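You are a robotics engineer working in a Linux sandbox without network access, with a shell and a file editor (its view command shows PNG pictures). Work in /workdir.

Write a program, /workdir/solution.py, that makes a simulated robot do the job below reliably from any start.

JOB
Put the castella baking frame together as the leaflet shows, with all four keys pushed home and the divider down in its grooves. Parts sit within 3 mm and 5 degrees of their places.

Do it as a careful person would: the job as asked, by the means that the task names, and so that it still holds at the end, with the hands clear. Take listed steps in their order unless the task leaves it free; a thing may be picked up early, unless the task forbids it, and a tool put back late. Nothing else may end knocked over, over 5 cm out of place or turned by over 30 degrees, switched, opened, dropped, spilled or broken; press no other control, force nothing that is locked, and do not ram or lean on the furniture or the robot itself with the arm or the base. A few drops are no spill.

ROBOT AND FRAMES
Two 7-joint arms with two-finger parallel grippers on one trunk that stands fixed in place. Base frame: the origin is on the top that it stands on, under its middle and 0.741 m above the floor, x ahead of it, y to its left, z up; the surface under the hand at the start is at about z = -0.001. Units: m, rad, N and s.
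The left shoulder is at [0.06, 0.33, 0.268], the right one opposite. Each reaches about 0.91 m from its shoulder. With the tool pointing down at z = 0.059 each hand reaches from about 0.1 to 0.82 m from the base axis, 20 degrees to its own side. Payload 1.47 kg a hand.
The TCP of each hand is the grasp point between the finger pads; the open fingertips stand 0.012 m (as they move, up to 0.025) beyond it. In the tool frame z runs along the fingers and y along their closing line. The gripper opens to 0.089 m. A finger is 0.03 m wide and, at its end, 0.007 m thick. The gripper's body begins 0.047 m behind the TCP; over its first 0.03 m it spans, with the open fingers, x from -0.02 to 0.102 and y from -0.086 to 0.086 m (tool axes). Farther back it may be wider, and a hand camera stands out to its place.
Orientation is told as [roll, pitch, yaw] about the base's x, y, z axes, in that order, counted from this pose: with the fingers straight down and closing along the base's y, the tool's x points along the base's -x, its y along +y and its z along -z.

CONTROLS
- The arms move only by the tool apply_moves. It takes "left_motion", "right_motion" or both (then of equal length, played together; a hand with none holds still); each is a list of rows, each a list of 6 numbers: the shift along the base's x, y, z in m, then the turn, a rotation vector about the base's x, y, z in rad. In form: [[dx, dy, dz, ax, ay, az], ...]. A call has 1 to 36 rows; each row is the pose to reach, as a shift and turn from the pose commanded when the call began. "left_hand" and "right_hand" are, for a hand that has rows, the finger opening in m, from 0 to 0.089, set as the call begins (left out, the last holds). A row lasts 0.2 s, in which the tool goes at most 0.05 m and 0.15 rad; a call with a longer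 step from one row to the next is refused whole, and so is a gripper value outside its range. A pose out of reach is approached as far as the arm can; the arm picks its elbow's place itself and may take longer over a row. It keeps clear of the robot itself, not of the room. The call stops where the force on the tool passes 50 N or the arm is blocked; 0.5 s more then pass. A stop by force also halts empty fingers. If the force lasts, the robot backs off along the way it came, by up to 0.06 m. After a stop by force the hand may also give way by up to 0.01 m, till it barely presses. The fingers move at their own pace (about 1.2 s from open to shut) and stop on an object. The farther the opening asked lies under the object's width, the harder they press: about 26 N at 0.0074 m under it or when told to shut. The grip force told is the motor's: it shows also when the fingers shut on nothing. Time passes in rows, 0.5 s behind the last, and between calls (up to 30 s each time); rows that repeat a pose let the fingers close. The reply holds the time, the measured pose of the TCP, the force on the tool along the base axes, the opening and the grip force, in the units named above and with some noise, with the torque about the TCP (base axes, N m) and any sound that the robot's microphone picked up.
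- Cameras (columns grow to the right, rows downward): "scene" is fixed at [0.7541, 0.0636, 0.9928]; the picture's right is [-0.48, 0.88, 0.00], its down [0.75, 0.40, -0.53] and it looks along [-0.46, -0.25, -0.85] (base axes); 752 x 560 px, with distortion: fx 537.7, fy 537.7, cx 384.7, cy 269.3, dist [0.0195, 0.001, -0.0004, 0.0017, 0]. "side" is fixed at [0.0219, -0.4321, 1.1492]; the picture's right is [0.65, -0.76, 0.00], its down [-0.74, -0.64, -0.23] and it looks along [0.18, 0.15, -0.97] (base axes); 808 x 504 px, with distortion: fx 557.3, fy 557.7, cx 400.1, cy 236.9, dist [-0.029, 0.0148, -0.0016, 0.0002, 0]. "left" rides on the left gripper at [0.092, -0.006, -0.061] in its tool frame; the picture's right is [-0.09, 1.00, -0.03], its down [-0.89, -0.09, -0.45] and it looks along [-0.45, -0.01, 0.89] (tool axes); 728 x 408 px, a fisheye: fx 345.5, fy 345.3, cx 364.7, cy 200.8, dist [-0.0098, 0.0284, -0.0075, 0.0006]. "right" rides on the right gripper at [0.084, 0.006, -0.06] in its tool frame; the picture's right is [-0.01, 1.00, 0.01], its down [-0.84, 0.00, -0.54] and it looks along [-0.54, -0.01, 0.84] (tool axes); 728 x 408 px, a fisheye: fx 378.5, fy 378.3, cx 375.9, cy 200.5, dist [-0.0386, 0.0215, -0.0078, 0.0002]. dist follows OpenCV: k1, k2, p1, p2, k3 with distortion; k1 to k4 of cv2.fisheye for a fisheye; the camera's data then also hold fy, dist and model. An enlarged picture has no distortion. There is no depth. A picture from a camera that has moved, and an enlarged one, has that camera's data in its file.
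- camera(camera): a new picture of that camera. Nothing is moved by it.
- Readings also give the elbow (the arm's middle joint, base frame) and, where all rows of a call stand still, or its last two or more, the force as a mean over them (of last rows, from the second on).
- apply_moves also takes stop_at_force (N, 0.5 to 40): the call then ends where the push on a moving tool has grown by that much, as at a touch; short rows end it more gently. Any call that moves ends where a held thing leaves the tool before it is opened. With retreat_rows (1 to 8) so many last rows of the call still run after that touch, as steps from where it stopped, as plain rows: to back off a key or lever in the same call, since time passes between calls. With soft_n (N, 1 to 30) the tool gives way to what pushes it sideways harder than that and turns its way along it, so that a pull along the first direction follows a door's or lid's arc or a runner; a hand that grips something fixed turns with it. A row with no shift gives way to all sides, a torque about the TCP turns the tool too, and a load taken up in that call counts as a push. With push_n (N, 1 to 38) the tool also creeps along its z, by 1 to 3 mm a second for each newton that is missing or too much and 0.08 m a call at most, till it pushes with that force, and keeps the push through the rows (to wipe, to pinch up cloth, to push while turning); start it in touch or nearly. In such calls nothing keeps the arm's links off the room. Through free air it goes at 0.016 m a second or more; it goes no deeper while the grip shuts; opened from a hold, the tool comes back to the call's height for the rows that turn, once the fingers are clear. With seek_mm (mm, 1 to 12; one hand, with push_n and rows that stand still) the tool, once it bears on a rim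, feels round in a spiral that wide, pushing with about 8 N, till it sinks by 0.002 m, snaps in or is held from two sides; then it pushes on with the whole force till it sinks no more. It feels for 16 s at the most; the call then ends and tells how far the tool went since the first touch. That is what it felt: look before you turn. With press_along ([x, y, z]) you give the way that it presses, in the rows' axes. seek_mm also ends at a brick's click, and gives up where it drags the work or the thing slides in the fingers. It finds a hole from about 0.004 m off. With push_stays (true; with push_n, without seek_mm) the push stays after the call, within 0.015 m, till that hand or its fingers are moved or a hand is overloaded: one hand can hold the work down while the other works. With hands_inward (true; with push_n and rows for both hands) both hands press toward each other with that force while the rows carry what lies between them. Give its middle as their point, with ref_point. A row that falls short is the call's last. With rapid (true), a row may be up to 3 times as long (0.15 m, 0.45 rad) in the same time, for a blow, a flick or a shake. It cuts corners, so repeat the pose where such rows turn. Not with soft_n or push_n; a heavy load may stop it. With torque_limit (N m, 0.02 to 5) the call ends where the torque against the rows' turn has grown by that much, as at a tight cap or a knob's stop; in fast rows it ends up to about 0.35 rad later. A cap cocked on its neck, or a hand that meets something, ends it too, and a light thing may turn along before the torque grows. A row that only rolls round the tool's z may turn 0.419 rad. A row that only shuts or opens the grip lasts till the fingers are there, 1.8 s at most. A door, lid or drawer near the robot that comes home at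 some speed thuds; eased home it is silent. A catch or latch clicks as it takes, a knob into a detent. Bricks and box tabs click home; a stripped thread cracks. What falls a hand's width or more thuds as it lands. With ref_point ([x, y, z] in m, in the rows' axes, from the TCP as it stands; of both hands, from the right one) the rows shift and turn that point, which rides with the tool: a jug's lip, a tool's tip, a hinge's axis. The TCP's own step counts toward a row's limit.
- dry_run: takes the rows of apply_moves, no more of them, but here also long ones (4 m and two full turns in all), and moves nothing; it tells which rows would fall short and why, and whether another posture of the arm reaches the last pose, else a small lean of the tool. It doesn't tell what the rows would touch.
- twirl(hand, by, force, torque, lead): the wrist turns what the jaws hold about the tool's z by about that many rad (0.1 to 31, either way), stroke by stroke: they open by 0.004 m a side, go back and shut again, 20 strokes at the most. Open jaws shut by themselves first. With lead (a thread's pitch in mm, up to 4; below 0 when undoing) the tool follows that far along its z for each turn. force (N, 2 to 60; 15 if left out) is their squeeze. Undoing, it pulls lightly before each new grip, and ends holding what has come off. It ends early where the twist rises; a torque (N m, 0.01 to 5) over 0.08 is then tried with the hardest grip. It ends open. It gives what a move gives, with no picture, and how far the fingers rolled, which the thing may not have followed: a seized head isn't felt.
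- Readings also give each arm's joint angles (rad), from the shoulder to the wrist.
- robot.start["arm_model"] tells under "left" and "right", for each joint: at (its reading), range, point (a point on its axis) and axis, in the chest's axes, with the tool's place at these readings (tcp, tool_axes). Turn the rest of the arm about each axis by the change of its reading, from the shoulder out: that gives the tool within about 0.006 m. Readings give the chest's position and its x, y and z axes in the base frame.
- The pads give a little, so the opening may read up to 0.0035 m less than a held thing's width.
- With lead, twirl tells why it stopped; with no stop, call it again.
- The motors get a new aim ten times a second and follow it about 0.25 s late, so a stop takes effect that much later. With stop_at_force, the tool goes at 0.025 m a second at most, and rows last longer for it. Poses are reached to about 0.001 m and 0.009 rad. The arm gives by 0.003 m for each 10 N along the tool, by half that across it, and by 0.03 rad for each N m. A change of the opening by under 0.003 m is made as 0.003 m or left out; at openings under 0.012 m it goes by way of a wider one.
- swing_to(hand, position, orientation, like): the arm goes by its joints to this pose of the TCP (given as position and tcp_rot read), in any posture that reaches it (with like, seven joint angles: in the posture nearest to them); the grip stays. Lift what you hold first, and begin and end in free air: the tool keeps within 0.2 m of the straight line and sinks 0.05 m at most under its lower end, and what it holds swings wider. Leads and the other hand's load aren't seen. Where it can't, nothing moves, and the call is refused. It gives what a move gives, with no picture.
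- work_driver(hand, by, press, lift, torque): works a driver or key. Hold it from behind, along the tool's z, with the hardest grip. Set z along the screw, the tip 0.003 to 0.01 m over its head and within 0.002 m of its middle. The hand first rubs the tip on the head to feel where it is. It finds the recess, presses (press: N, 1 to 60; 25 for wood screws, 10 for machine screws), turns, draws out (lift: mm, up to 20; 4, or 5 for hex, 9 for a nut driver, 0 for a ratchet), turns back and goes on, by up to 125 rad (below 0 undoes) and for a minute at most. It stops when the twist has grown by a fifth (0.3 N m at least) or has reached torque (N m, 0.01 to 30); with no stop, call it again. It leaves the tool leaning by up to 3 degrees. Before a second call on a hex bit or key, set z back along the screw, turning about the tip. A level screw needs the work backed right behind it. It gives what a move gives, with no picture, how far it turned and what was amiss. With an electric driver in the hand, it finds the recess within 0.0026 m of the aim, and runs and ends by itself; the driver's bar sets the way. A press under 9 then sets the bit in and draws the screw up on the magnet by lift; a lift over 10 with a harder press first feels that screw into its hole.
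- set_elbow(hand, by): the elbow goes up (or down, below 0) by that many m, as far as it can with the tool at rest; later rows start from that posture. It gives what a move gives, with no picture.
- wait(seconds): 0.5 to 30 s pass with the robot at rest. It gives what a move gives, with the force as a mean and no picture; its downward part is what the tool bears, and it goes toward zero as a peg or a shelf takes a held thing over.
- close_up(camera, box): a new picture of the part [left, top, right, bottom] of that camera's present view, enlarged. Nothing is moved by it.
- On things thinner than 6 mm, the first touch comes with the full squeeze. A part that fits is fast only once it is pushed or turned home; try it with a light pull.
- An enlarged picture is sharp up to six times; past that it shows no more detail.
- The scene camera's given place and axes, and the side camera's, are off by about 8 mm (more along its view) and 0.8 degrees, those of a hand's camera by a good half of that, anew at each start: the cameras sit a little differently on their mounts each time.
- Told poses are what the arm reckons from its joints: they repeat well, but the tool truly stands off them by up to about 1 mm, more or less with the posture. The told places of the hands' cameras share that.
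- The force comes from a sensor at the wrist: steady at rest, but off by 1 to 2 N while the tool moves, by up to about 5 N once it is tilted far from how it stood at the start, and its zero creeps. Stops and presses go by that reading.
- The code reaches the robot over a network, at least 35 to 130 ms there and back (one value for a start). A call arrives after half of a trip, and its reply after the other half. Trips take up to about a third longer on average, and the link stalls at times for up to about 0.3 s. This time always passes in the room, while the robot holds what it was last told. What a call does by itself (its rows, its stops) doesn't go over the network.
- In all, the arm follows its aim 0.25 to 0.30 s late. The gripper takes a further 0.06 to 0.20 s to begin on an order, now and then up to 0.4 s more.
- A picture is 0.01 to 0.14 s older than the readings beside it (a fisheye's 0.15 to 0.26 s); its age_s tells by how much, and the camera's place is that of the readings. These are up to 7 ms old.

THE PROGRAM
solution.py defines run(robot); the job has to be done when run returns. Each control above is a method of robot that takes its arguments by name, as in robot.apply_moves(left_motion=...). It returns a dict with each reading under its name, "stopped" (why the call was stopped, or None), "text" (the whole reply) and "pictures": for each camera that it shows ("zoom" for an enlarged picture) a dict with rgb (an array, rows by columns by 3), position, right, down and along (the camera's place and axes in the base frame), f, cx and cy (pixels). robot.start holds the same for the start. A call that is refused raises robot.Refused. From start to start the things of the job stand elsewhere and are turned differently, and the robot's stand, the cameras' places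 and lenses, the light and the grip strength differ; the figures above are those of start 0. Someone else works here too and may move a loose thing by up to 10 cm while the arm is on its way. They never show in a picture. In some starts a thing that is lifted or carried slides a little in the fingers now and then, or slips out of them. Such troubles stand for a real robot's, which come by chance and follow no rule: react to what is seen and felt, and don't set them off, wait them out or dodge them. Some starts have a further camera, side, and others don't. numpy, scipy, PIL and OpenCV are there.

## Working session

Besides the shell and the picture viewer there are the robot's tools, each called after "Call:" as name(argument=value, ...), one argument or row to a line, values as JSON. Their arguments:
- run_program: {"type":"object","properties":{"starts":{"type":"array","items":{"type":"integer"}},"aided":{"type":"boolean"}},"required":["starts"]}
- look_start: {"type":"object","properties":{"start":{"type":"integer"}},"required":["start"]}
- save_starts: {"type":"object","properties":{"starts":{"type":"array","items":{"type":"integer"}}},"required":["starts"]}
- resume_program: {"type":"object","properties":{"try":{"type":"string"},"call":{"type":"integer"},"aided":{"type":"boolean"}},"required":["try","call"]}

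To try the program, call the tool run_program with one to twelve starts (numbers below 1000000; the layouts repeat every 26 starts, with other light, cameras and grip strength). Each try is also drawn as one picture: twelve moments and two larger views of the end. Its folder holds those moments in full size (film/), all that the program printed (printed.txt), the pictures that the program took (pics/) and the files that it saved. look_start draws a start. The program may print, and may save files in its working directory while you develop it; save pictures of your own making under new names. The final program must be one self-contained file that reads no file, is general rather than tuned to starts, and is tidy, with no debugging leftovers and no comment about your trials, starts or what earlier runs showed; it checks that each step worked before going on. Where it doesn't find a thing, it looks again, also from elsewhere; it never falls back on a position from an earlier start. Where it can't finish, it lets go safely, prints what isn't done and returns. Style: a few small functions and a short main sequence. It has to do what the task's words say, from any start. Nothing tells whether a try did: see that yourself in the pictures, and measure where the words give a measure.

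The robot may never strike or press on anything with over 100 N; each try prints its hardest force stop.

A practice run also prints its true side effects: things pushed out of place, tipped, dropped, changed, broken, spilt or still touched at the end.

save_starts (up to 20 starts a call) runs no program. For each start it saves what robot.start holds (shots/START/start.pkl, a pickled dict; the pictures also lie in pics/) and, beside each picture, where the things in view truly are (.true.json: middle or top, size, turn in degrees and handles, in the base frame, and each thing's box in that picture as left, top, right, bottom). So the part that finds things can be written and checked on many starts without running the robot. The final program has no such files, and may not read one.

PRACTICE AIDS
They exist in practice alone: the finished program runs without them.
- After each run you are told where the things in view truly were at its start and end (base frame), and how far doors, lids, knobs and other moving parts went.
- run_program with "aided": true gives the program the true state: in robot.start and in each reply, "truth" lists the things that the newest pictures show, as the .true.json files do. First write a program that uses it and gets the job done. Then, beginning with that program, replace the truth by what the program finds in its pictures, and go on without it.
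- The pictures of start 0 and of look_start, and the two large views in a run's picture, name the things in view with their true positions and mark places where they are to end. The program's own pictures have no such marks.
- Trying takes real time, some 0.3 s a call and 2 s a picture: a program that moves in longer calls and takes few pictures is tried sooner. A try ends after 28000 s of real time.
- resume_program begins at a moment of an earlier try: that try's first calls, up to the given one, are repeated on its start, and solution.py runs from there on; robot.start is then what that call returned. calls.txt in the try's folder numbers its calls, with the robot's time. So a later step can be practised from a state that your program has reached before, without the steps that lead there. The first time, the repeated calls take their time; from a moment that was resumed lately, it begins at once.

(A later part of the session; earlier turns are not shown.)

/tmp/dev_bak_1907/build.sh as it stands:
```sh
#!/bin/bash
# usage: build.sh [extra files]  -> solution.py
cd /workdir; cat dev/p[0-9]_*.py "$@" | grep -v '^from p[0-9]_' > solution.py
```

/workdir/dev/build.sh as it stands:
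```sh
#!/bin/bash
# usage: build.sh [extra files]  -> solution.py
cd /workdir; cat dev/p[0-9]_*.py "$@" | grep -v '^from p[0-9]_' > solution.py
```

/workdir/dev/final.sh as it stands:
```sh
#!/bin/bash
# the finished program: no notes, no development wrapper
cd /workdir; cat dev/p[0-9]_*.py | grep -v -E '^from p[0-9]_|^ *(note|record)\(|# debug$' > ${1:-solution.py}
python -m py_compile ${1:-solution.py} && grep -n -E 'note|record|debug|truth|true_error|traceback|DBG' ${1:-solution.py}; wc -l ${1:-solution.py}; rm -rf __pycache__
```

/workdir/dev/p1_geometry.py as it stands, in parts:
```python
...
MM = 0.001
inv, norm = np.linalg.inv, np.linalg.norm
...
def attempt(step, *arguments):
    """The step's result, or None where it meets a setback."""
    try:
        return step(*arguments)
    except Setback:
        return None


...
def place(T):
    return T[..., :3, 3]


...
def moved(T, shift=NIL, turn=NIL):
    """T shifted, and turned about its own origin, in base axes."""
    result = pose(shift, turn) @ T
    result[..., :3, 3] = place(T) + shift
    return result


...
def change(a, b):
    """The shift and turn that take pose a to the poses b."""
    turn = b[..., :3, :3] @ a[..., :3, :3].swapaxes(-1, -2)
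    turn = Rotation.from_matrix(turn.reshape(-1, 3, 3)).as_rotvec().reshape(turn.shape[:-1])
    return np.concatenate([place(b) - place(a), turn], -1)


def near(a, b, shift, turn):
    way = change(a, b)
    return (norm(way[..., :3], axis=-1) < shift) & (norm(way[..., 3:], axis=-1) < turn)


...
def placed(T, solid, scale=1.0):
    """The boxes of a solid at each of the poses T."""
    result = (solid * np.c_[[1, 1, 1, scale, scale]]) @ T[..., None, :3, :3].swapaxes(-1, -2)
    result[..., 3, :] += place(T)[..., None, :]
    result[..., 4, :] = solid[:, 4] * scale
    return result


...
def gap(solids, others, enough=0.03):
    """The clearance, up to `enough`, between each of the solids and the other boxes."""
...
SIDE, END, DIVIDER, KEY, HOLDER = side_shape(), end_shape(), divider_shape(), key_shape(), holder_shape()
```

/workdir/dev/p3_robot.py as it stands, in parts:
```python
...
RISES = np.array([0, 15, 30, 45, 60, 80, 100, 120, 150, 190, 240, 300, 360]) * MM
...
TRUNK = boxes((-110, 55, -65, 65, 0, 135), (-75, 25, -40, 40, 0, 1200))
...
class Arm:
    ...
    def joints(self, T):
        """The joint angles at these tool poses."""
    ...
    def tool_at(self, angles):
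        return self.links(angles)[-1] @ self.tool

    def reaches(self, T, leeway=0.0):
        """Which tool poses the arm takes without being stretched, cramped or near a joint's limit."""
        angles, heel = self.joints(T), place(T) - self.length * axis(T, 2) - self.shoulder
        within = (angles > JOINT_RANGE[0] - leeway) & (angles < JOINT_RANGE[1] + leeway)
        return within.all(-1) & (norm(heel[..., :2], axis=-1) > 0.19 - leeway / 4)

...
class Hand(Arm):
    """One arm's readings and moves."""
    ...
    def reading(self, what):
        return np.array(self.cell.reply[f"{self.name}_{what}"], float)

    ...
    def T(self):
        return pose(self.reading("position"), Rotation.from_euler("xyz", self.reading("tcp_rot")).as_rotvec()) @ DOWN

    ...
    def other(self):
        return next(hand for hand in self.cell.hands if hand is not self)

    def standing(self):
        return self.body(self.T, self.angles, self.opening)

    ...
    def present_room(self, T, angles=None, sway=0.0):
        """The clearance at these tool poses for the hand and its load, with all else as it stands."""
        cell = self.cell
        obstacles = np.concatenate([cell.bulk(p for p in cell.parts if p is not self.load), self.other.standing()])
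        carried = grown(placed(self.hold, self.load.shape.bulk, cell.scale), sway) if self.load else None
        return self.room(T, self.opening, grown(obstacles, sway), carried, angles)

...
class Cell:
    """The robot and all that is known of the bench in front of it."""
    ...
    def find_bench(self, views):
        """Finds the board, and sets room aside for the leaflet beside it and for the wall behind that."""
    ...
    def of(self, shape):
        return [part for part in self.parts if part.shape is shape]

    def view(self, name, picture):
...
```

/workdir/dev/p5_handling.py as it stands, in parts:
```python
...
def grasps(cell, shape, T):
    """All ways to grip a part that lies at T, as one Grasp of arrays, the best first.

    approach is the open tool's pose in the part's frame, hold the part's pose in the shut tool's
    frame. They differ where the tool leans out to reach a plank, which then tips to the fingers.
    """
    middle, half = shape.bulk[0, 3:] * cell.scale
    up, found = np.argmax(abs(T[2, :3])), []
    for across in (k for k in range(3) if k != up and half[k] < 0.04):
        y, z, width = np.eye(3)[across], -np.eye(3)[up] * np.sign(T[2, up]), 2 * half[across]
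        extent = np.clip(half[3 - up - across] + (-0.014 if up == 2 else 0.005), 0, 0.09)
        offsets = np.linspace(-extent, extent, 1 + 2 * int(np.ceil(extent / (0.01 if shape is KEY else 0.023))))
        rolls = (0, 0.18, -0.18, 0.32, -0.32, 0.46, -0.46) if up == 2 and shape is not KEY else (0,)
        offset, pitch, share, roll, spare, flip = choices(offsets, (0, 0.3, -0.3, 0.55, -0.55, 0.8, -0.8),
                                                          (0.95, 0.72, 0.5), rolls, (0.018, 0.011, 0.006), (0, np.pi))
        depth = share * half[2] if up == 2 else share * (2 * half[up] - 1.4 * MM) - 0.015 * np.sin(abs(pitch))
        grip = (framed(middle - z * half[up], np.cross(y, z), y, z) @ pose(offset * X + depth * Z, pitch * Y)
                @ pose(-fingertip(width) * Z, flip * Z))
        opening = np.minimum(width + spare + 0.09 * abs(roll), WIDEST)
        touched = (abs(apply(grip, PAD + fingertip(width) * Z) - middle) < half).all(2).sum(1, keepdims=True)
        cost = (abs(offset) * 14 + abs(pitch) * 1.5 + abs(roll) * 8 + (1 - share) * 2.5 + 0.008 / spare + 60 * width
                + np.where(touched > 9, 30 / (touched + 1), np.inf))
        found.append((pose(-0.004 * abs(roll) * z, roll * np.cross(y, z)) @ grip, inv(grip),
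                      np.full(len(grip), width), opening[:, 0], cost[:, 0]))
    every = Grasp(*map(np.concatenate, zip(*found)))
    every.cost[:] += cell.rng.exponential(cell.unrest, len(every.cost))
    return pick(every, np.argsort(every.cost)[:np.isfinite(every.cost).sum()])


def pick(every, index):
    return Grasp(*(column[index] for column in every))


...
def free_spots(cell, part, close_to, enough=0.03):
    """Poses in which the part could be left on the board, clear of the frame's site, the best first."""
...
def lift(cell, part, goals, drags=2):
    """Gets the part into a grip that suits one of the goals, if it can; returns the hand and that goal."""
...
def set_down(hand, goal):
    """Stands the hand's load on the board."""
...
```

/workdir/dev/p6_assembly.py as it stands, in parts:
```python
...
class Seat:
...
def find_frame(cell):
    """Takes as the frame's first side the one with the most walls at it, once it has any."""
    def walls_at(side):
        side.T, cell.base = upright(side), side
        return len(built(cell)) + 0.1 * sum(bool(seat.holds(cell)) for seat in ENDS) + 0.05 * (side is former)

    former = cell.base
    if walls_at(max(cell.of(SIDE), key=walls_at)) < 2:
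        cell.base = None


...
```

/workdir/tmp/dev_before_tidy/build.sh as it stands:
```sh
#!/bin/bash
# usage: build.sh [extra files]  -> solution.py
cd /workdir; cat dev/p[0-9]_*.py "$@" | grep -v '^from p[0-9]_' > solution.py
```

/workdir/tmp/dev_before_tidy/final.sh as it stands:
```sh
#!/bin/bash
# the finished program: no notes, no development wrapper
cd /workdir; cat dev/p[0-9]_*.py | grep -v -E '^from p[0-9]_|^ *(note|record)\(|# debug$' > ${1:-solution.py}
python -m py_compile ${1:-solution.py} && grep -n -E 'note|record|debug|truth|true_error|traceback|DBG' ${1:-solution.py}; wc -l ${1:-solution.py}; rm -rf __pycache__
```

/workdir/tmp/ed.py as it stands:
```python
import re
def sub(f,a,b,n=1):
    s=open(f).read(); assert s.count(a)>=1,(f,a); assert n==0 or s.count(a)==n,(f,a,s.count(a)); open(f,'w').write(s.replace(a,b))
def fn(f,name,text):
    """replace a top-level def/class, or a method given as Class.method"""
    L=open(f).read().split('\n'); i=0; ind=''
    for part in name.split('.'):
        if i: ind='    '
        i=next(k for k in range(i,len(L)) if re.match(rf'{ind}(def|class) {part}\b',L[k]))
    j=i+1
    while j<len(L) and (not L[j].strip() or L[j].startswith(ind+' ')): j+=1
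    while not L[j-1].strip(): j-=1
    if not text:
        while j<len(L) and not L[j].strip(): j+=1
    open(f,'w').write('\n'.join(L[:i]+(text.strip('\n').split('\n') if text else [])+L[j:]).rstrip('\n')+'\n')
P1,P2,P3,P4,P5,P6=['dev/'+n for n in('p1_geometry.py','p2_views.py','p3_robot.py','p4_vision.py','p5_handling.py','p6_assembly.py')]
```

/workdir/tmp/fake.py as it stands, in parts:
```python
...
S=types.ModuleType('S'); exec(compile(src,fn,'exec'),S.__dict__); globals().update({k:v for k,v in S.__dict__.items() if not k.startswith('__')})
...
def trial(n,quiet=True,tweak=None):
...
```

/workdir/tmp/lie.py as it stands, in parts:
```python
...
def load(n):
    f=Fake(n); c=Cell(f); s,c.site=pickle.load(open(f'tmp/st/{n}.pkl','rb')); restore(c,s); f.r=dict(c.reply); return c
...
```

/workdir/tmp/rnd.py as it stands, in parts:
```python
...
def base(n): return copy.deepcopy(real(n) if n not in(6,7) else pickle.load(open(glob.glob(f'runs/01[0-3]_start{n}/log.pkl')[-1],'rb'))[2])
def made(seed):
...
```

```bash
cd /workdir && export OMP_NUM_THREADS=1; python tmp/rnd.py 5 -v | cut -c1-200 | head -40; cat > tmp/t2.py <<'E'
from rnd import *
for seed in (40,56,31,5):
    n,tr=made(seed); print(seed,n)
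    for t in tr:
        if 'frame key' not in t['name']: print('  ',t['name'],np.array(t['centre']).round(3).tolist(),round(t['yaw']),[round(norm(np.array(t['centre'][:2])-[.06,y]),3) for y in(.33,-.33)])
print('real layouts, farthest side')
for n in range(26):
    print(n,max((round(min(norm(np.array(t['centre'][:2])-[.06,y]) for y in(.33,-.33)),3),t['yaw']) for t in base(n) if 'long' in t['name']),end='; ')
E
PYTHONPATH=$PYTHONPATH:tmp python tmp/t2.py | sed 's/np.float64//g'
```

```text
seed 5 layout #4 joint right 7.68 [-0.01  0.    0.03] [ 0.3   0.   -0.96] [0.02 0.   0.03] [ 0.  0. -1.]
#10 grip long side 0.0146 0.0166 [0. 0. 0.]
#16 grip short end 0.0146 0.0166 [0. 0. 0.]
#17 slid False [ 0.  0.  0. -0.  0.  0.] [0. 0. 0.] [0. 0. 0.]
#18 slid False [ 0.  0.  0. -0.  0.  0.] [0. 0. 0.] [0. 0. 0.]
#19 slid False [ 0.  0.  0. -0.  0.  0.] [0. 0. 0.] [0. 0. 0.]
#25 home [ 0.  -1.5 -0. ]
#25 lift short end left 3.48 0.0346 [0.05 0.   0.02] [-0.72  0.   -0.7 ]
#32 grip short end 0.0146 0.0166 [0. 0. 0.]
#37 set down [-0.  0.  0.  0. -0.  0.]
#39 SETBACK assemble join slide_home plan plan_joint
Setback: the hands have no room to slide the short end home.
#39 SETBACK assemble join slide_home plan plan_joint
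Setback: the hands have no room to slide the short end home.
#39 SETBACK assemble join slide_home plan plan_joint
Setback: the hands have no room to slide the short end home.
#39 SETBACK assemble join slide_home plan plan_joint
Setback: the hands have no room to slide the short end home.
Not in place: short end, long side, key, key, key, key, divider.
18  calls 41 {None: 6, 'carry': 1} cpu 4
40 15
   long frame side [0.427, -0.076, 0.038] -10 [(0.547), (0.447)]
   short frame end [0.429, 0.041, 0.038] -59 [(0.469), (0.524)]
   long frame side [0.946, 0.103, 0.038] -82 [(0.914), (0.986)]
   loaf divider [0.261, 0.007, 0.038] -7 [(0.38), (0.392)]
   short frame end [0.746, 0.003, 0.038] 72 [(0.76), (0.763)]
   key holder [0.183, -0.035, 0.027] 19 [(0.385), (0.32)]
   green prep board [0.543, 0.046, 0.003] -172 [(0.561), (0.612)]
56 10
   long frame side [0.412, -0.171, 0.04] -179 [(0.612), (0.387)]
   short frame end [0.393, -0.101, 0.04] 93 [(0.544), (0.404)]
   long frame side [0.888, -0.08, 0.04] 88 [(0.924), (0.865)]
   loaf divider [0.241, 0.005, 0.04] 157 [(0.372), (0.381)]
   short frame end [0.689, -0.091, 0.04] -84 [(0.757), (0.673)]
   key holder [0.143, -0.074, 0.029] 370 [(0.412), (0.269)]
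   green prep board [0.512, -0.056, 0.006] 179 [(0.594), (0.528)]
31 15
   long frame side [0.538, 0.038, 0.041] -50 [(0.561), (0.603)]
   short frame end [0.339, -0.032, 0.041] -8 [(0.457), (0.408)]
   long frame side [0.941, 0.072, 0.041] 52 [(0.918), (0.968)]
   loaf divider [0.293, -0.014, 0.041] 173 [(0.415), (0.392)]
   short frame end [0.773, 0.034, 0.041] -34 [(0.772), (0.8)]
   key holder [0.215, -0.038, 0.029] 15 [(0.399), (0.331)]
   green prep board [0.554, 0.057, -0.011] -169 [(0.565), (0.628)]
5 18
   long frame side [0.451, 0.011, 0.04] -111 [(0.505), (0.519)]
   short frame end [0.413, -0.162, 0.04] 68 [(0.605), (0.391)]
   long frame side [0.367, 0.34, 0.04] 157 [(0.307), (0.737)]
   loaf divider [0.42, -0.227, 0.04] -142 [(0.663), (0.374)]
   short frame end [0.41, 0.181, 0.04] -29 [(0.381), (0.619)]
   key holder [0.44, -0.315, 0.03] 78 [(0.749), (0.381)]
   green prep board [0.367, 0.014, 0.005] -86 [(0.441), (0.461)]
real layouts, farthest side
0 ((0.44), -61.0); 1 ((0.862), -9.0); 2 ((0.834), 98.0); 3 ((0.337), -133.0); 4 ((0.786), 101.0); 5 ((0.824), 100.0); 6 ((0.414), -174.0); 7 ((0.77), 111.0); 8 ((0.839), -167.0); 9 ((0.87), 21.0); 10 ((0.797), -177.0); 11 ((0.797), 97.0); 12 ((0.778), -74.0); 13 ((0.773), 113.0); 14 ((0.427), 2.0); 15 ((0.861), 29.0); 16 ((0.82), 73.0); 17 ((0.8), -42.0); 18 ((0.49), 65.0); 19 ((0.482), 78.0); 20 ((0.453), 64.0); 21 ((0.828), -6.0); 22 ((0.449), -150.0); 23 ((0.425), -134.0); 24 ((0.765), 95.0); 25 ((0.43), 106.0); 
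```

```bash
cd /workdir && grep -n 'joint := attempt' dev/p6_assembly.py && cat > tmp/e.py <<'E'
from ed import *
sub(P5,'''        rolls = (0, 0.18, -0.18, 0.32, -0.32, 0.46, -0.46) if up == 2 and shape is not KEY else (0,)''',
'''        rolls = (0, 0.18, -0.18, 0.32, -0.32, 0.46, -0.46, 0.64, -0.64) if up == 2 and shape is not KEY else (0,)''')
sub(P6,'''    """Takes as the frame's first side the one with the most walls at it, once it has any."""''',
'''    """Takes as the frame's first side the one with the most walls at it, once building has begun and it has any."""''')
sub(P6,'''    if walls_at(max(cell.of(SIDE), key=walls_at)) < 2:''','''    if walls_at(max(cell.of(SIDE), key=walls_at)) < 2 or not len(cell.site):''')
E
PYTHONPATH=$PYTHONPATH:tmp python tmp/e.py; export OMP_NUM_THREADS=1; (python tmp/rnd.py 5 40 & python tmp/rnd.py 31; python tmp/rnd.py 56 -v | grep -E 'lift long|calls'; wait) | cut -c1-200; cat dev/x_base.py | head -40; cat tmp/mv.py
```

```text
263:    if not (joint := attempt(plan)):
seed 5 layout 18 ok calls 218 {None: 25, 'carry': 4, True: 10} cpu 12
seed 31 layout 15 Setback: there is no way to get the long side to its place. calls 80 {None: 14, 'carry': 3} cpu 116
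seed 40 layout 15 Setback: there is no way to get the long side to its place. calls 83 {None: 14, 'carry': 3} cpu 116
#4 lift long side left 1.77 0.0357 [0.   0.   0.03] [ 0.  0. -1.]
#80 lift long side right 7.52 0.089 [-0.05  0.02  0.02] [ 0.  -0.6 -0.8]
10  calls 208 {None: 25, 'carry': 4, True: 10} cpu 15
import numpy as np, json, time, pickle, cv2
from scipy.spatial.transform import Rotation as Rot
np.set_printoptions(precision=4,suppress=True,linewidth=160)
R0=np.diag([-1.,1,-1])
def Rz(a): return Rot.from_euler('z',a).as_matrix()
def down(yaw,pitch=0,roll=0): return Rz(yaw)@Rot.from_euler('xy',[roll,pitch]).as_matrix()@R0
class B:
    def __init__(s,robot):
        s.r=robot; s.last=robot.start; s.truth=robot.start.get('truth'); s.shots=[]
    def up(s,r):
        if 'left_position' in r: s.last=r
        if r.get('truth'): s.truth=r['truth']
        return r
    def pose(s,h):
        return np.array(s.last[h+'_position']),Rot.from_euler('xyz',s.last[h+'_tcp_rot']).as_matrix()@R0
    def go(s,h,p,R=None,grip=None,step=0.045,astep=0.14,hold=0,**kw):
        p0,Ra=s.pose(h)
        R=Ra if R is None else R
        d=np.array(p)-p0; w=Rot.from_matrix(R@Ra.T).as_rotvec()
        return s.rel(h,d,w,grip,step,astep,hold,**kw)
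    def rel(s,h,d,w=(0,0,0),grip=None,step=0.045,astep=0.14,hold=0,**kw):
        d=np.array(d,float);w=np.array(w,float)
        n=min(36-hold,int(max(1,np.ceil(np.linalg.norm(d)/step),np.ceil(np.linalg.norm(w)/astep))))
        rows=[np.r_[d*k/n,w*k/n].tolist() for k in range(1,n+1)]; rows+=[rows[-1]]*hold
        a={h+'_motion':rows}
        if grip is not None: a[h+'_hand']=float(grip)
        r=s.up(s.r.apply_moves(**a,**kw))
        if r['stopped']: print('STOP',r['stopped'])
        return r
    def grip(s,h,w): return s.rel(h,(0,0,0),grip=w)
    def say(s,tag,h):
        l=s.last
        known=('stopped','text','t','truth','pictures','chest position','chest axes')
        ex={k:v for k,v in l.items() if k not in known and not k.startswith(('left_','right_')) and 'joints allow' not in k}
        print(tag,l['t'],h,l[h+'_position'],l[h+'_tcp_rot'],'F',l[h+'_ft_force'],'T',l[h+'_wrist_torque'],'w',l[h+'_grip_width'],l[h+'_gripper_force'],ex)
    def cam(s,c):
        r=s.up(s.r.camera(camera=c)); p=r['pictures'][c]; s.shots.append(dict(p,cam=c,state={k:v for k,v in s.last.items() if k not in('pictures','truth')},truth=r.get('truth'))); return p
    def zoom(s,c,box):
        r=s.up(s.r.close_up(camera=c,box=[int(b) for b in box])); p=r['pictures']['zoom']; s.shots.append(dict(p,cam=c,state={k:v for k,v in s.last.items() if k not in('pictures','truth')},truth=r.get('truth'))); return p
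    def zoom_at(s,c,pic,P,half):
"""true moves of things between logged pictures"""
import pickle,sys,numpy as np
st,log=pickle.load(open(f'runs/{sys.argv[1]}/log.pkl','rb')); last=None
for c,p,t,s in log:
    if int(sys.argv[3])<=c<=int(sys.argv[4]):
        r=[(x['centre'],x.get('yaw'),x.get('tilt')) for x in t if sys.argv[2] in x['name']]
        if r and r!=last: print(c,*p,str(r).replace(', ',' ')); last=r
```

```bash
cd /workdir && cat > dev/x11.py <<'E'


_grasps = grasps


def _run(robot):
    global grasps
    cell = Cell(robot)
    cell.find_bench([cell.view(name, picture) for name, picture in robot.start["pictures"].items()])
    while not cell.calibrated:
        attempt(survey, cell)

    def grasps(cell, shape, T):
        every = _grasps(cell, shape, T)
        return pick(every, ~near(every.approach @ every.hold, np.eye(4), 1, 0.55))

    side = max(cell.of(SIDE), key=lambda p: p.T[0, 3])
    spots = free_spots(cell, side, moved(side.T, -0.2 * X))
    hand, goal = lift(cell, side, spots[:60:5])
    print('held', hand.name, hand.opening, hand.reading('ft_force'), hand.reading('wrist_torque'))
    hold = hand.hold
    set_down(hand, goal)
    print('hold off by', change(hold, hand.hold) / MM, 'goal', place(goal) / MM)
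E
dev/build.sh dev/dbg.py dev/x11.py
```

```text
(no output)
```

Call:
run_program(
  starts=[2,5,13,11],
  aided=true,
)

```text
start 2: the program ran to its end; ended at 118 s after 66 calls; force stops 0; side effects: none; picture: runs/042_start2/film.png
truly, at the start (base frame, m): long frame side middle [0.543, 0.03, 0.035], turned 55.0 degrees; short frame end middle [0.307, -0.012, 0.035], turned 7.0 degrees; long frame side middle [0.837, 0.026, 0.035], turned 98.0 degrees; loaf divider middle [0.261, -0.027, 0.035], turned 21.0 degrees; frame key middle [0.162, -0.148, 0.049], turned 8.0 degrees; frame key middle [0.172, -0.099, 0.049], turned 9.0 degrees; short frame end middle [0.718, 0.058, 0.035], turned -49.0 degrees; frame key middle [0.163, -0.043, 0.049], turned 9.0 degrees; frame key middle [0.174, 0.016, 0.048], turned -1.0 degrees; leaflet middle [0.568, -0.243, 0.123], turned -168.0 degrees; green prep board middle [0.508, 0.03, -0.004], turned -168.0 degrees; key holder middle [0.168, -0.074, 0.025], turned 9.0 degrees
truly, at the end (base frame, m): long frame side middle [0.543, 0.03, 0.035], turned 55.0 degrees; short frame end middle [0.307, -0.012, 0.035], turned 7.0 degrees; long frame side middle [0.476, 0.096, 0.035], turned 66.0 degrees; loaf divider middle [0.261, -0.027, 0.035], turned 21.0 degrees; frame key middle [0.162, -0.148, 0.049], turned 8.0 degrees; frame key middle [0.172, -0.099, 0.049], turned 9.0 degrees; short frame end middle [0.718, 0.058, 0.035], turned -49.0 degrees; frame key middle [0.163, -0.043, 0.049], turned 9.0 degrees; frame key middle [0.174, 0.016, 0.048], turned -1.0 degrees; green prep board middle [0.508, 0.03, -0.004], turned -168.0 degrees; open biscuit bag middle [0.427, -0.643, 0.112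], turned -67.0 degrees; leaflet middle [0.568, -0.243, 0.123], turned -168.0 degrees; key holder middle [0.168, -0.074, 0.025], turned 9.0 degrees; open biscuit bag middle [0.393, -0.78, 0.112], turned -75.0 degrees
truly, parts that move: bag sealer power button slides from 0 (shut) to 4 (open) mm: -0 at the start, -0 to -0 on the way, -0 at the end
held left 0.0172 [-0.3 -1.1  0.6] [ 0.05 -0.08  0.02]
hold off by [-5.11  0.28  4.61  1.39 -4.53  1.45] goal [476.9  100.04  34.28]
calls 66 pictures 22 real 177 cpu 23

start 5: the program ran to its end; ended at 122 s after 63 calls; force stops 0; side effects: none; picture: runs/042_start5/film.png
truly, at the start (base frame, m): long frame side middle [0.417, -0.005, 0.034], turned -84.0 degrees; short frame end middle [0.297, -0.026, 0.034], turned 15.0 degrees; long frame side middle [0.841, 0.066, 0.034], turned 100.0 degrees; loaf divider middle [0.236, -0.048, 0.034], turned 177.0 degrees; frame key middle [0.192, -0.153, 0.048], turned 17.0 degrees; frame key middle [0.178, -0.098, 0.048], turned 14.0 degrees; short frame end middle [0.618, 0.01, 0.034], turned 104.0 degrees; frame key middle [0.164, -0.043, 0.048], turned 14.0 degrees; frame key middle [0.15, 0.011, 0.048], turned 14.0 degrees; green prep board middle [0.487, 0.042, -0.004], turned -166.0 degrees; leaflet middle [0.572, -0.23, 0.123], turned -167.0 degrees; key holder middle [0.172, -0.074, 0.024], turned 14.0 degrees
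truly, at the end (base frame, m): long frame side middle [0.417, -0.005, 0.034], turned -84.0 degrees; short frame end middle [0.297, -0.026, 0.034], turned 15.0 degrees; long frame side middle [0.596, 0.085, 0.034], turned 24.0 degrees; loaf divider middle [0.236, -0.048, 0.034], turned 177.0 degrees; frame key middle [0.192, -0.153, 0.048], turned 17.0 degrees; frame key middle [0.178, -0.098, 0.048], turned 14.0 degrees; short frame end middle [0.618, 0.01, 0.034], turned 104.0 degrees; frame key middle [0.164, -0.043, 0.048], turned 14.0 degrees; frame key middle [0.15, 0.011, 0.048], turned 14.0 degrees; green prep board middle [0.487, 0.042, -0.004], turned -166.0 degrees; leaflet middle [0.572, -0.23, 0.123], turned -167.0 degrees; open biscuit bag middle [0.361, -0.682, 0.167], turned -75.0 degrees; bag sealer power button middle [0.639, -0.625, 0.13], slid to -0.0 (shut 0.0, open 0.004)
truly, parts that move: bag sealer power button slides from 0 (shut) to 4 (open) mm: -0 at the start, -0 to -0 on the way, -0 at the end
held left 0.0168 [0.  0.3 0.2] [ 0.06 -0.01  0.02]
hold off by [ -3.78   0.58   2.2    3.31 -47.41   3.91] goal [597.66  86.63  33.95]
calls 63 pictures 22 real 182 cpu 23

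start 13: the program ran to its end; ended at 110 s after 61 calls; force stops 0; side effects: none; picture: runs/042_start13/film.png
truly, at the start (base frame, m): long frame side middle [0.53, 0.0, 0.042], turned 21.0 degrees; short frame end middle [0.464, 0.053, 0.042], turned -75.0 degrees; long frame side middle [0.81, 0.143, 0.042], turned 113.0 degrees; loaf divider middle [0.287, -0.04, 0.042], turned 177.0 degrees; frame key middle [0.186, -0.152, 0.057], turned 4.0 degrees; frame key middle [0.182, -0.088, 0.057], turned 4.0 degrees; short frame end middle [0.686, -0.032, 0.042], turned -89.0 degrees; frame key middle [0.177, -0.024, 0.057], turned 4.0 degrees; frame key middle [0.172, 0.04, 0.057], turned 4.0 degrees; leaflet middle [0.589, -0.209, 0.125], turned -166.0 degrees; key holder middle [0.179, -0.06, 0.03], turned 4.0 degrees; green prep board middle [0.521, 0.062, -0.001], turned -166.0 degrees
truly, at the end (base frame, m): long frame side middle [0.53, 0.0, 0.042], turned 21.0 degrees; short frame end middle [0.464, 0.053, 0.042], turned -75.0 degrees; long frame side middle [0.623, 0.15, 0.042], turned 141.0 degrees; loaf divider middle [0.287, -0.04, 0.042], turned 177.0 degrees; frame key middle [0.186, -0.152, 0.057], turned 4.0 degrees; frame key middle [0.182, -0.088, 0.057], turned 4.0 degrees; short frame end middle [0.686, -0.032, 0.042], turned -89.0 degrees; frame key middle [0.177, -0.024, 0.057], turned 4.0 degrees; frame key middle [0.172, 0.04, 0.057], turned 4.0 degrees; green prep board middle [0.521, 0.062, -0.001], turned -166.0 degrees; leaflet middle [0.589, -0.209, 0.125], turned -166.0 degrees; open biscuit bag middle [0.403, -0.659, 0.114], turned -56.0 degrees; bag sealer power button middle [0.662, -0.603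, 0.133], slid to -0.0 (shut 0.0, open 0.004)
truly, parts that move: bag sealer power button slides from 0 (shut) to 4 (open) mm: -0 at the start, -0 to -0 on the way, -0 at the end
held left 0.0192 [ 0.  -0.1  1. ] [-0.04  0.11  0.  ]
hold off by [ -2.98   0.14   2.9    0.78 -17.17   2.07] goal [622.61 149.37  42.6 ]
calls 61 pictures 22 real 168 cpu 24

start 11: the program ran to its end; ended at 123 s after 60 calls; force stops 0; side effects: none; picture: runs/042_start11/film.png
truly, at the start (base frame, m): long frame side middle [0.62, -0.166, 0.042], turned -114.0 degrees; short frame end middle [0.32, -0.124, 0.042], turned 3.0 degrees; long frame side middle [0.852, -0.242, 0.042], turned 97.0 degrees; loaf divider middle [0.272, -0.139, 0.042], turned -8.0 degrees; frame key middle [0.17, -0.199, 0.057], turned -10.0 degrees; frame key middle [0.164, -0.14, 0.057], turned -12.0 degrees; short frame end middle [0.573, -0.184, 0.042], turned -23.0 degrees; frame key middle [0.177, -0.08, 0.057], turned -12.0 degrees; frame key middle [0.19, -0.019, 0.057], turned -12.0 degrees; leaflet middle [0.48, -0.421, 0.127], turned 170.0 degrees; green prep board middle [0.531, -0.146, 0.0], turned 170.0 degrees; key holder middle [0.169, -0.113, 0.031], turned -12.0 degrees; bag sealer power button middle [0.383, -0.81, 0.134], slid to -0.0 (shut 0.0, open 0.004)
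truly, at the end (base frame, m): long frame side middle [0.62, -0.166, 0.042], turned -114.0 degrees; short frame end middle [0.32, -0.124, 0.042], turned 3.0 degrees; long frame side middle [0.53, -0.077, 0.042], turned 71.0 degrees; loaf divider middle [0.272, -0.139, 0.042], turned -8.0 degrees; frame key middle [0.17, -0.199, 0.057], turned -10.0 degrees; frame key middle [0.164, -0.14, 0.057], turned -12.0 degrees; short frame end middle [0.573, -0.184, 0.042], turned -23.0 degrees; frame key middle [0.177, -0.08, 0.057], turned -12.0 degrees; frame key middle [0.19, -0.019, 0.057], turned -12.0 degrees; green prep board middle [0.531, -0.146, 0.0], turned 170.0 degrees; leaflet middle [0.48, -0.421, 0.127], turned 170.0 degrees; key holder middle [0.169, -0.113, 0.031], turned -12.0 degrees
truly, parts that move: bag sealer power button slides from 0 (shut) to 4 (open) mm: -0 at the start, -0 to -0 on the way, -0 at the end
held right 0.0184 [-0.7  0.4  0.5] [-0.1  -0.04 -0.09]
hold off by [ -8.16   0.15   3.39   1.85 -29.39  -0.87] goal [527.06 -84.06  42.  ]
calls 60 pictures 22 real 188 cpu 24
```

```bash
cd /workdir && dev/build.sh dev/dbg.py && cat > tmp/rnd2.py <<'E'
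"""made-up layouts in reach; in some a part topples"""
from fake import *
import fake,rnd,drop
for a in sys.argv[1:]:
    if a=='-v': continue
    seed=int(a); n,tr=rnd.made(seed)
    if max(min(norm(np.array(t['centre'][:2])-[.06,y]) for y in(.33,-.33)) for t in tr)>.875: continue
    fake.truth=lambda k:tr; print('seed',seed,end=' '); sh=[None,None,KEY,SIDE,END,DIVIDER,None][seed%7]
    if sh: drop.go(n,sh,seed,'-v' not in sys.argv)
    else: S.take_up=take_up; trial(n,'-v' not in sys.argv)
E
export OMP_NUM_THREADS=1; (python tmp/rnd2.py $(seq 100 2 338) > tmp/f1.txt 2>&1 & python tmp/rnd2.py $(seq 101 2 339) > tmp/f2.txt 2>&1; wait); cat tmp/f1.txt tmp/f2.txt | awk '!/ ok / || /False/' | cut -c1-260; echo ok: $(cat tmp/f1.txt tmp/f2.txt | grep -c ' ok ')
```

```text
Still running in the background as job /tmp/bash_jobs.1000/07eb594b9fbf (pid 15487).
```

```bash
cd /workdir; wc -l tmp/f1.txt tmp/f2.txt; while [ ! -f /tmp/bash_jobs.1000/07eb594b9fbf/rc ]; do sleep 5; done; cat /tmp/bash_jobs.1000/07eb594b9fbf/stdout
```

```text
  109 tmp/f1.txt
  109 tmp/f2.txt
  218 total
seed 100 key 100 20 Setback: fell. | Setback: there is no way to get the key to its place. calls 206 {None: 23, 'carry': 4, True: 6, 'drag': 4} cpu 47
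seed 166 divider 166 24 Setback: there is no way to get the long side to its place. calls 82 {None: 14, 'carry': 3} cpu 182
seed 187 divider 187 15 Setback: fell. | Setback: there is no way to get the divider to its place. calls 188 {None: 24, 'carry': 4, True: 8, 'drag': 1} cpu 35
seed 271 divider 271 25 RECOVERED Setback: the left hand has no clear way. | Setback: fell. calls 248 {None: 29, 'carry': 5, True: 10} cpu 24
seed 283 long side 283 3 Setback: fell. | Setback: the right hand has no clear way. | Setback: the left hand has no clear way. calls 25 {None: 2} cpu 28
seed 325 long side 325 0 Setback: fell. | Setback: the left hand has no clear way. | Setback: the right hand has no clear way. calls 25 {None: 2, 'carry': 2} cpu 31
ok: 215
```

```bash
cd /workdir; export OMP_NUM_THREADS=1; (python tmp/rnd2.py 283 -v > tmp/g1.txt & python tmp/rnd2.py 325 -v > tmp/g2.txt; wait); cut -c1-200 tmp/g1.txt tmp/g2.txt; (python tmp/rnd2.py 100 -v > tmp/g1.txt & python tmp/rnd2.py 187 -v > tmp/g2.txt; wait); grep -A30 fell tmp/g1.txt | grep -E 'SETB|drag|lift|hand over' | cut -c1-200; echo; grep -A30 fell tmp/g2.txt | cut -c1-200
```

```text
seed 283 long side 283 #3 site 1.71 39.9 [0.35 0.16 0.04] [-0.1   0.99  0.  ]
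#3 site 1.99 38.9 [0.38 0.14 0.04] [-0.99 -0.1   0.  ]
#3 site 2.14 38.2 [0.35 0.14 0.04] [ 0.1  -0.99  0.  ]
#3 site 2.21 38.8 [0.31 0.12 0.04] [0.99 0.1  0.  ]
#3 SETBACK assemble lay_first_side fetch lift take_up_
Setback: fell.
#3 site 1.71 40.1 [0.35 0.16 0.04] [-0.1   0.99  0.  ]
#3 site 1.99 39.2 [0.38 0.14 0.04] [-0.99 -0.1   0.  ]
#3 site 2.14 38.5 [0.35 0.14 0.04] [ 0.1  -0.99  0.  ]
#3 site 2.21 39.3 [0.31 0.12 0.04] [0.99 0.1  0.  ]
#3 hand over [0.39 0.12 0.12] [ 0.    0.   -0.03] [0. 0. 1.]
#3 lift long side right 5.86 0.0862 [ 0.07 -0.01  0.  ] [0. 1. 0.]
#9 grip long side 0.0662 0.0682 [0. 0. 0.]
#9 SETBACK assemble lay_first_side fetch lift hand_over travel find_way route
Setback: the right hand has no clear way.
#12 site 1.71 40.7 [0.35 0.16 0.04] [-0.1   0.99  0.  ]
#12 site 1.99 40.8 [0.38 0.14 0.04] [-0.99 -0.1   0.  ]
#12 site 2.14 38.7 [0.35 0.14 0.04] [ 0.1  -0.99  0.  ]
#12 site 2.21 39.4 [0.31 0.12 0.04] [0.99 0.1  0.  ]
#12 hand over [0.38 0.18 0.12] [ 0.07  0.   -0.03] [0. 0. 1.]
#12 lift long side left 4.91 0.0862 [ 0.   -0.01  0.  ] [0. 1. 0.]
#20 grip long side 0.0662 0.0682 [0. 0. 0.]
#20 SETBACK assemble lay_first_side fetch lift hand_over travel find_way route
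Setback: the left hand has no clear way.
Not in place: long side, short end, short end, long side, key, key, key, key, divider.
3  calls 25 {None: 2} cpu 27
seed 325 long side 325 #3 site 0.0504 37.5 [ 0.38 -0.01  0.04] [-0.09 -1.    0.  ]
#3 site 0.119 37.5 [0.42 0.03 0.04] [-1.    0.09  0.  ]
#3 site 0.207 37.5 [0.39 0.05 0.04] [-0.09 -1.    0.  ]
#3 site 0.54 37.5 [0.42 0.09 0.04] [-1.    0.09  0.  ]
#3 SETBACK assemble lay_first_side fetch lift take_up_
Setback: fell.
#3 site 0.0504 37.8 [ 0.38 -0.01  0.04] [-0.09 -1.    0.  ]
#3 site 0.119 37.9 [0.42 0.03 0.04] [-1.    0.09  0.  ]
#3 site 0.207 37.7 [0.39 0.05 0.04] [-0.09 -1.    0.  ]
#3 site 0.54 37.7 [0.42 0.09 0.04] [-1.    0.09  0.  ]
#3 hand over [0.43 0.15 0.08] [0.07 0.   0.03] [ 0.  0. -1.]
#3 lift long side left 4.8 0.0835 [0.   0.01 0.  ] [ 0. -1.  0.]
#9 grip long side 0.0635 0.0655 [0. 0. 0.]
#9 SETBACK assemble lay_first_side fetch lift hand_over travel find_way route
Setback: the left hand has no clear way.
#12 site 0.0504 38 [ 0.38 -0.01  0.04] [-0.09 -1.    0.  ]
#12 site 0.119 39.2 [0.42 0.03 0.04] [-1.    0.09  0.  ]
#12 site 0.207 38 [0.39 0.05 0.04] [-0.09 -1.    0.  ]
#12 site 0.54 38.5 [0.42 0.09 0.04] [-1.    0.09  0.  ]
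#12 hand over [0.37 0.16 0.08] [0.07 0.   0.03] [ 0.  0. -1.]
#12 lift long side right 4.78 0.0835 [0.   0.01 0.  ] [ 0. -1.  0.]
#20 grip long side 0.0635 0.0655 [0. 0. 0.]
#20 SETBACK assemble lay_first_side fetch lift hand_over travel find_way route
Setback: the right hand has no clear way.
Not in place: long side, short end, short end, long side, key, key, key, key, divider.
0  calls 25 {None: 2, 'carry': 2} cpu 32
#175 drag key right [-0.02  0.02  0.  ] [-0.4   0.4  -0.83]
#184 SETBACK assemble insert_keys fetch
#184 SETBACK assemble insert_keys fetch
#184 drag key right [0.01 0.   0.  ] [-0.4   0.4  -0.83]
#191 drag key right [-0.01  0.    0.  ] [-0.4   0.4  -0.83]
#198 drag key right [-0.    0.01  0.  ] [-0.4   0.4  -0.83]
#205 SETBACK assemble insert_keys fetch
20  calls 206 {None: 23, 'carry': 4, True: 6, 'drag': 4} cpu 48

Setback: fell.
#178 drag divider left [-0.   -0.03  0.  ] [-0. -0. -1.]
#186 SETBACK assemble insert_divider fetch
Setback: there is no way to get the divider to its place.
#186 SETBACK assemble insert_divider fetch
Setback: there is no way to get the divider to its place.
#186 SETBACK assemble insert_divider fetch
Setback: there is no way to get the divider to its place.
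Not in place: divider.
15  calls 188 {None: 24, 'carry': 4, True: 8, 'drag': 1} cpu 32
```

```bash
cd /workdir; cat > tmp/t2.py <<'E'
from fake import *
import fake,rnd,drop
fw=Hand.find_way
def find_way(self,goal):
    try: return fw(self,goal)
    except Setback:
        c=self.cell
        print('angles',self.angles,'goal',self.joints(goal),place(self.aim),place(goal))
        for nm,T in (('aim',self.aim),('goal',goal)):
            up=moved(T,Z*RISES[:,None]); print(nm,self.present_room(up)/MM,self.reaches(up,.15)*1)
        for h in (.1,.2,.3):
            a=np.linspace(self.joints(moved(self.aim,h*Z)),self.joints(moved(goal,(h-.05)*Z)),16); T=self.tool_at(a)
            car=placed(T@self.hold,self.load.shape.bulk,c.scale)
            print(h,'way',(self.present_room(T,a)/MM).round())
            for nm,o in (('other',self.other.standing()),('furn',c.furniture),('col',self.column),('trunk',TRUNK)): print('   ',nm,(gap(car,o)/MM).round())
        raise SystemExit
Hand.find_way=find_way
seed=int(sys.argv[1]); n,tr=rnd.made(seed); fake.truth=lambda k:tr; drop.go(n,SIDE,seed,False)
E
export OMP_NUM_THREADS=1 PYTHONPATH=$PYTHONPATH:tmp; python tmp/t2.py 283 | tail -18;  python tmp/t2.py 325 | tail -18
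```

```text
angles [ 1.1   0.76  0.    1.53  0.    0.85 -0.73] goal [0.93 0.11 0.   2.38 1.55 0.5  2.6 ] [0.34 0.23 0.03] [0.32 0.11 0.12]
aim [ -0.   -13.25 -18.88  -3.88  10.22  11.84  30.    30.    30.    30.    30.    30.    30.  ] [1 1 1 1 1 1 1 1 1 1 1 1 0]
goal [29.62 30.   30.   30.   30.   30.   30.   30.   30.   30.   30.   30.   30.  ] [1 1 1 1 1 1 1 0 1 1 1 1 1]
0.1 way [ 30.  30.  30.  30.  30.  30.   8. -20. -14.   2.  30.  30.  30.  30.  30.  30.]
    other [ 30.  30.  30.  30.  30.  30.   8. -20. -14.   2.  30.  30.  30.  30.  30.  30.]
    furn [30. 30. 30. 30. 30. 30. 30. 30. 30. 30. 30. 30. 30. 30. 30. 30.]
    col [30. 30. 30. 30. 30. 30. 30. 30. 30. 30. 30. 30. 30. 30. 30. 30.]
    trunk [30. 30. 30. 30. 30. 30. 30. 30. 30. 30. 30. 30. 30. 30. 30. 30.]
0.2 way [30. 30. 30. 30. 30. 30. 30. 30. 30. 30. 30. 30. 30. 30. 30. 30.]
    other [30. 30. 30. 30. 30. 30. 30. 30. 30. 30. 30. 30. 30. 30. 30. 30.]
    furn [30. 30. 30. 30. 30. 30. 30. 30. 30. 30. 30. 30. 30. 30. 30. 30.]
    col [30. 30. 30. 30. 30. 30. 30. 30. 30. 30. 30. 30. 30. 30. 30. 30.]
    trunk [30. 30. 30. 30. 30. 30. 30. 30. 30. 30. 30. 30. 30. 30. 30. 30.]
0.3 way [30. 30. 30. 30. 30. 30. 30. 30. 30. 30. 30. 30. 30. 30. 30. 30.]
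    other [30. 30. 30. 30. 30. 30. 30. 30. 30. 30. 30. 30. 30. 30. 30. 30.]
    furn [30. 30. 30. 30. 30. 30. 30. 30. 30. 30. 30. 30. 30. 30. 30. 30.]
    col [30. 30. 30. 30. 30. 30. 30. 30. 30. 30. 30. 30. 30. 30. 30. 30.]
    trunk [30. 30. 30. 30. 30. 30. 30. 30. 30. 30. 30. 30. 30. 30. 30. 30.]
angles [0.65 0.31 0.   2.28 0.   0.55 2.38] goal [0.1  0.12 0.   2.46 1.09 0.93 2.3 ] [0.43 0.05 0.03] [0.43 0.16 0.09]
aim [  0.   -13.32 -16.99  -1.99  10.63  14.47  30.    30.    30.    30.    30.    30.    30.  ] [1 1 1 1 1 1 1 1 1 1 1 1 1]
goal [30. 30. 30. 30. 30. 30. 30. 30. 30. 30. 30. 30. 30.] [1 1 1 1 1 1 1 1 1 1 1 1 1]
0.1 way [30. 30. 30. 30. 30. 30. 30. 30. 30. 30. 30. 30. 30. 30. 30. 30.]
    other [30. 30. 30. 30. 30. 30. 30. 30. 30. 30. 30. 30. 30. 30. 30. 30.]
    furn [30. 30. 30. 30. 30. 30. 30. 30. 30. 30. 30. 30. 30. 30. 30. 30.]
    col [30. 30. 30. 30. 30. 30. 30. 30. 30. 30. 30. 30. 30. 30. 30. 30.]
    trunk [30. 30. 30. 30. 30. 30. 30. 30. 30. 30. 30. 30. 30. 30. 30. 30.]
0.2 way [30. 30. 30. 30. 30. 30. 30. 30. 30. 30. 30. 30. 30. 30. 30. 30.]
    other [30. 30. 30. 30. 30. 30. 30. 30. 30. 30. 30. 30. 30. 30. 30. 30.]
    furn [30. 30. 30. 30. 30. 30. 30. 30. 30. 30. 30. 30. 30. 30. 30. 30.]
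    col [30. 30. 30. 30. 30. 30. 30. 30. 30. 30. 30. 30. 30. 30. 30. 30.]
    trunk [30. 30. 30. 30. 30. 30. 30. 30. 30. 30. 30. 30. 30. 30. 30. 30.]
0.3 way [30. 30. 30. 30. 30. 30. 30. 30. 30. 30. 30. 30. 30. 30. 30. 30.]
    other [30. 30. 30. 30. 30. 30. 30. 30. 30. 30. 30. 30. 30. 30. 30. 30.]
    furn [30. 30. 30. 30. 30. 30. 30. 30. 30. 30. 30. 30. 30. 30. 30. 30.]
    col [30. 30. 30. 30. 30. 30. 30. 30. 30. 30. 30. 30. 30. 30. 30. 30.]
    trunk [30. 30. 30. 30. 30. 30. 30. 30. 30. 30. 30. 30. 30. 30. 30. 30.]
```

```bash
cd /workdir; dev/final.sh; grep -nE '.{121,}' solution.py; python -m pyflakes solution.py 2>&1 | head; sed -n '/^def slide_home/,/^def key_hole/p' solution.py; cp solution.py tmp/final_a.py
```

```text
1958 solution.py
python3.13: No module named pyflakes
def slide_home(cell, seat, part):
    """One hand steadies the first side while the other slides the part along the board into its seat."""
    def plan():
        return plan_joint(cell, seat, None, part.T, cell.bulk(p for p in cell.parts if p is not part))

    if not (joint := attempt(plan)):
        make_room(cell, grown(np.concatenate([FIRST_SIDE.zone(cell), seat.zone(cell)]), 0.04), part)
    _, hand, push, stay = joint or plan()
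    study(hand.other, built(cell))
    way = np.array(way_home(cell, seat, part)) @ inv(part.T)
    take(hand.other, cell.base, stay)
    take(hand, part, push)
    for tool in way @ hand.aim:
        stopped = hand.glide(tool, 0.003, stop_at_force=7)
        if stopped:
            break
    release(hand)
    release(hand.other)
    withdraw(hand)
    withdraw(hand.other)
    study(hand, built(cell))


def key_hole(cell, seat):
```

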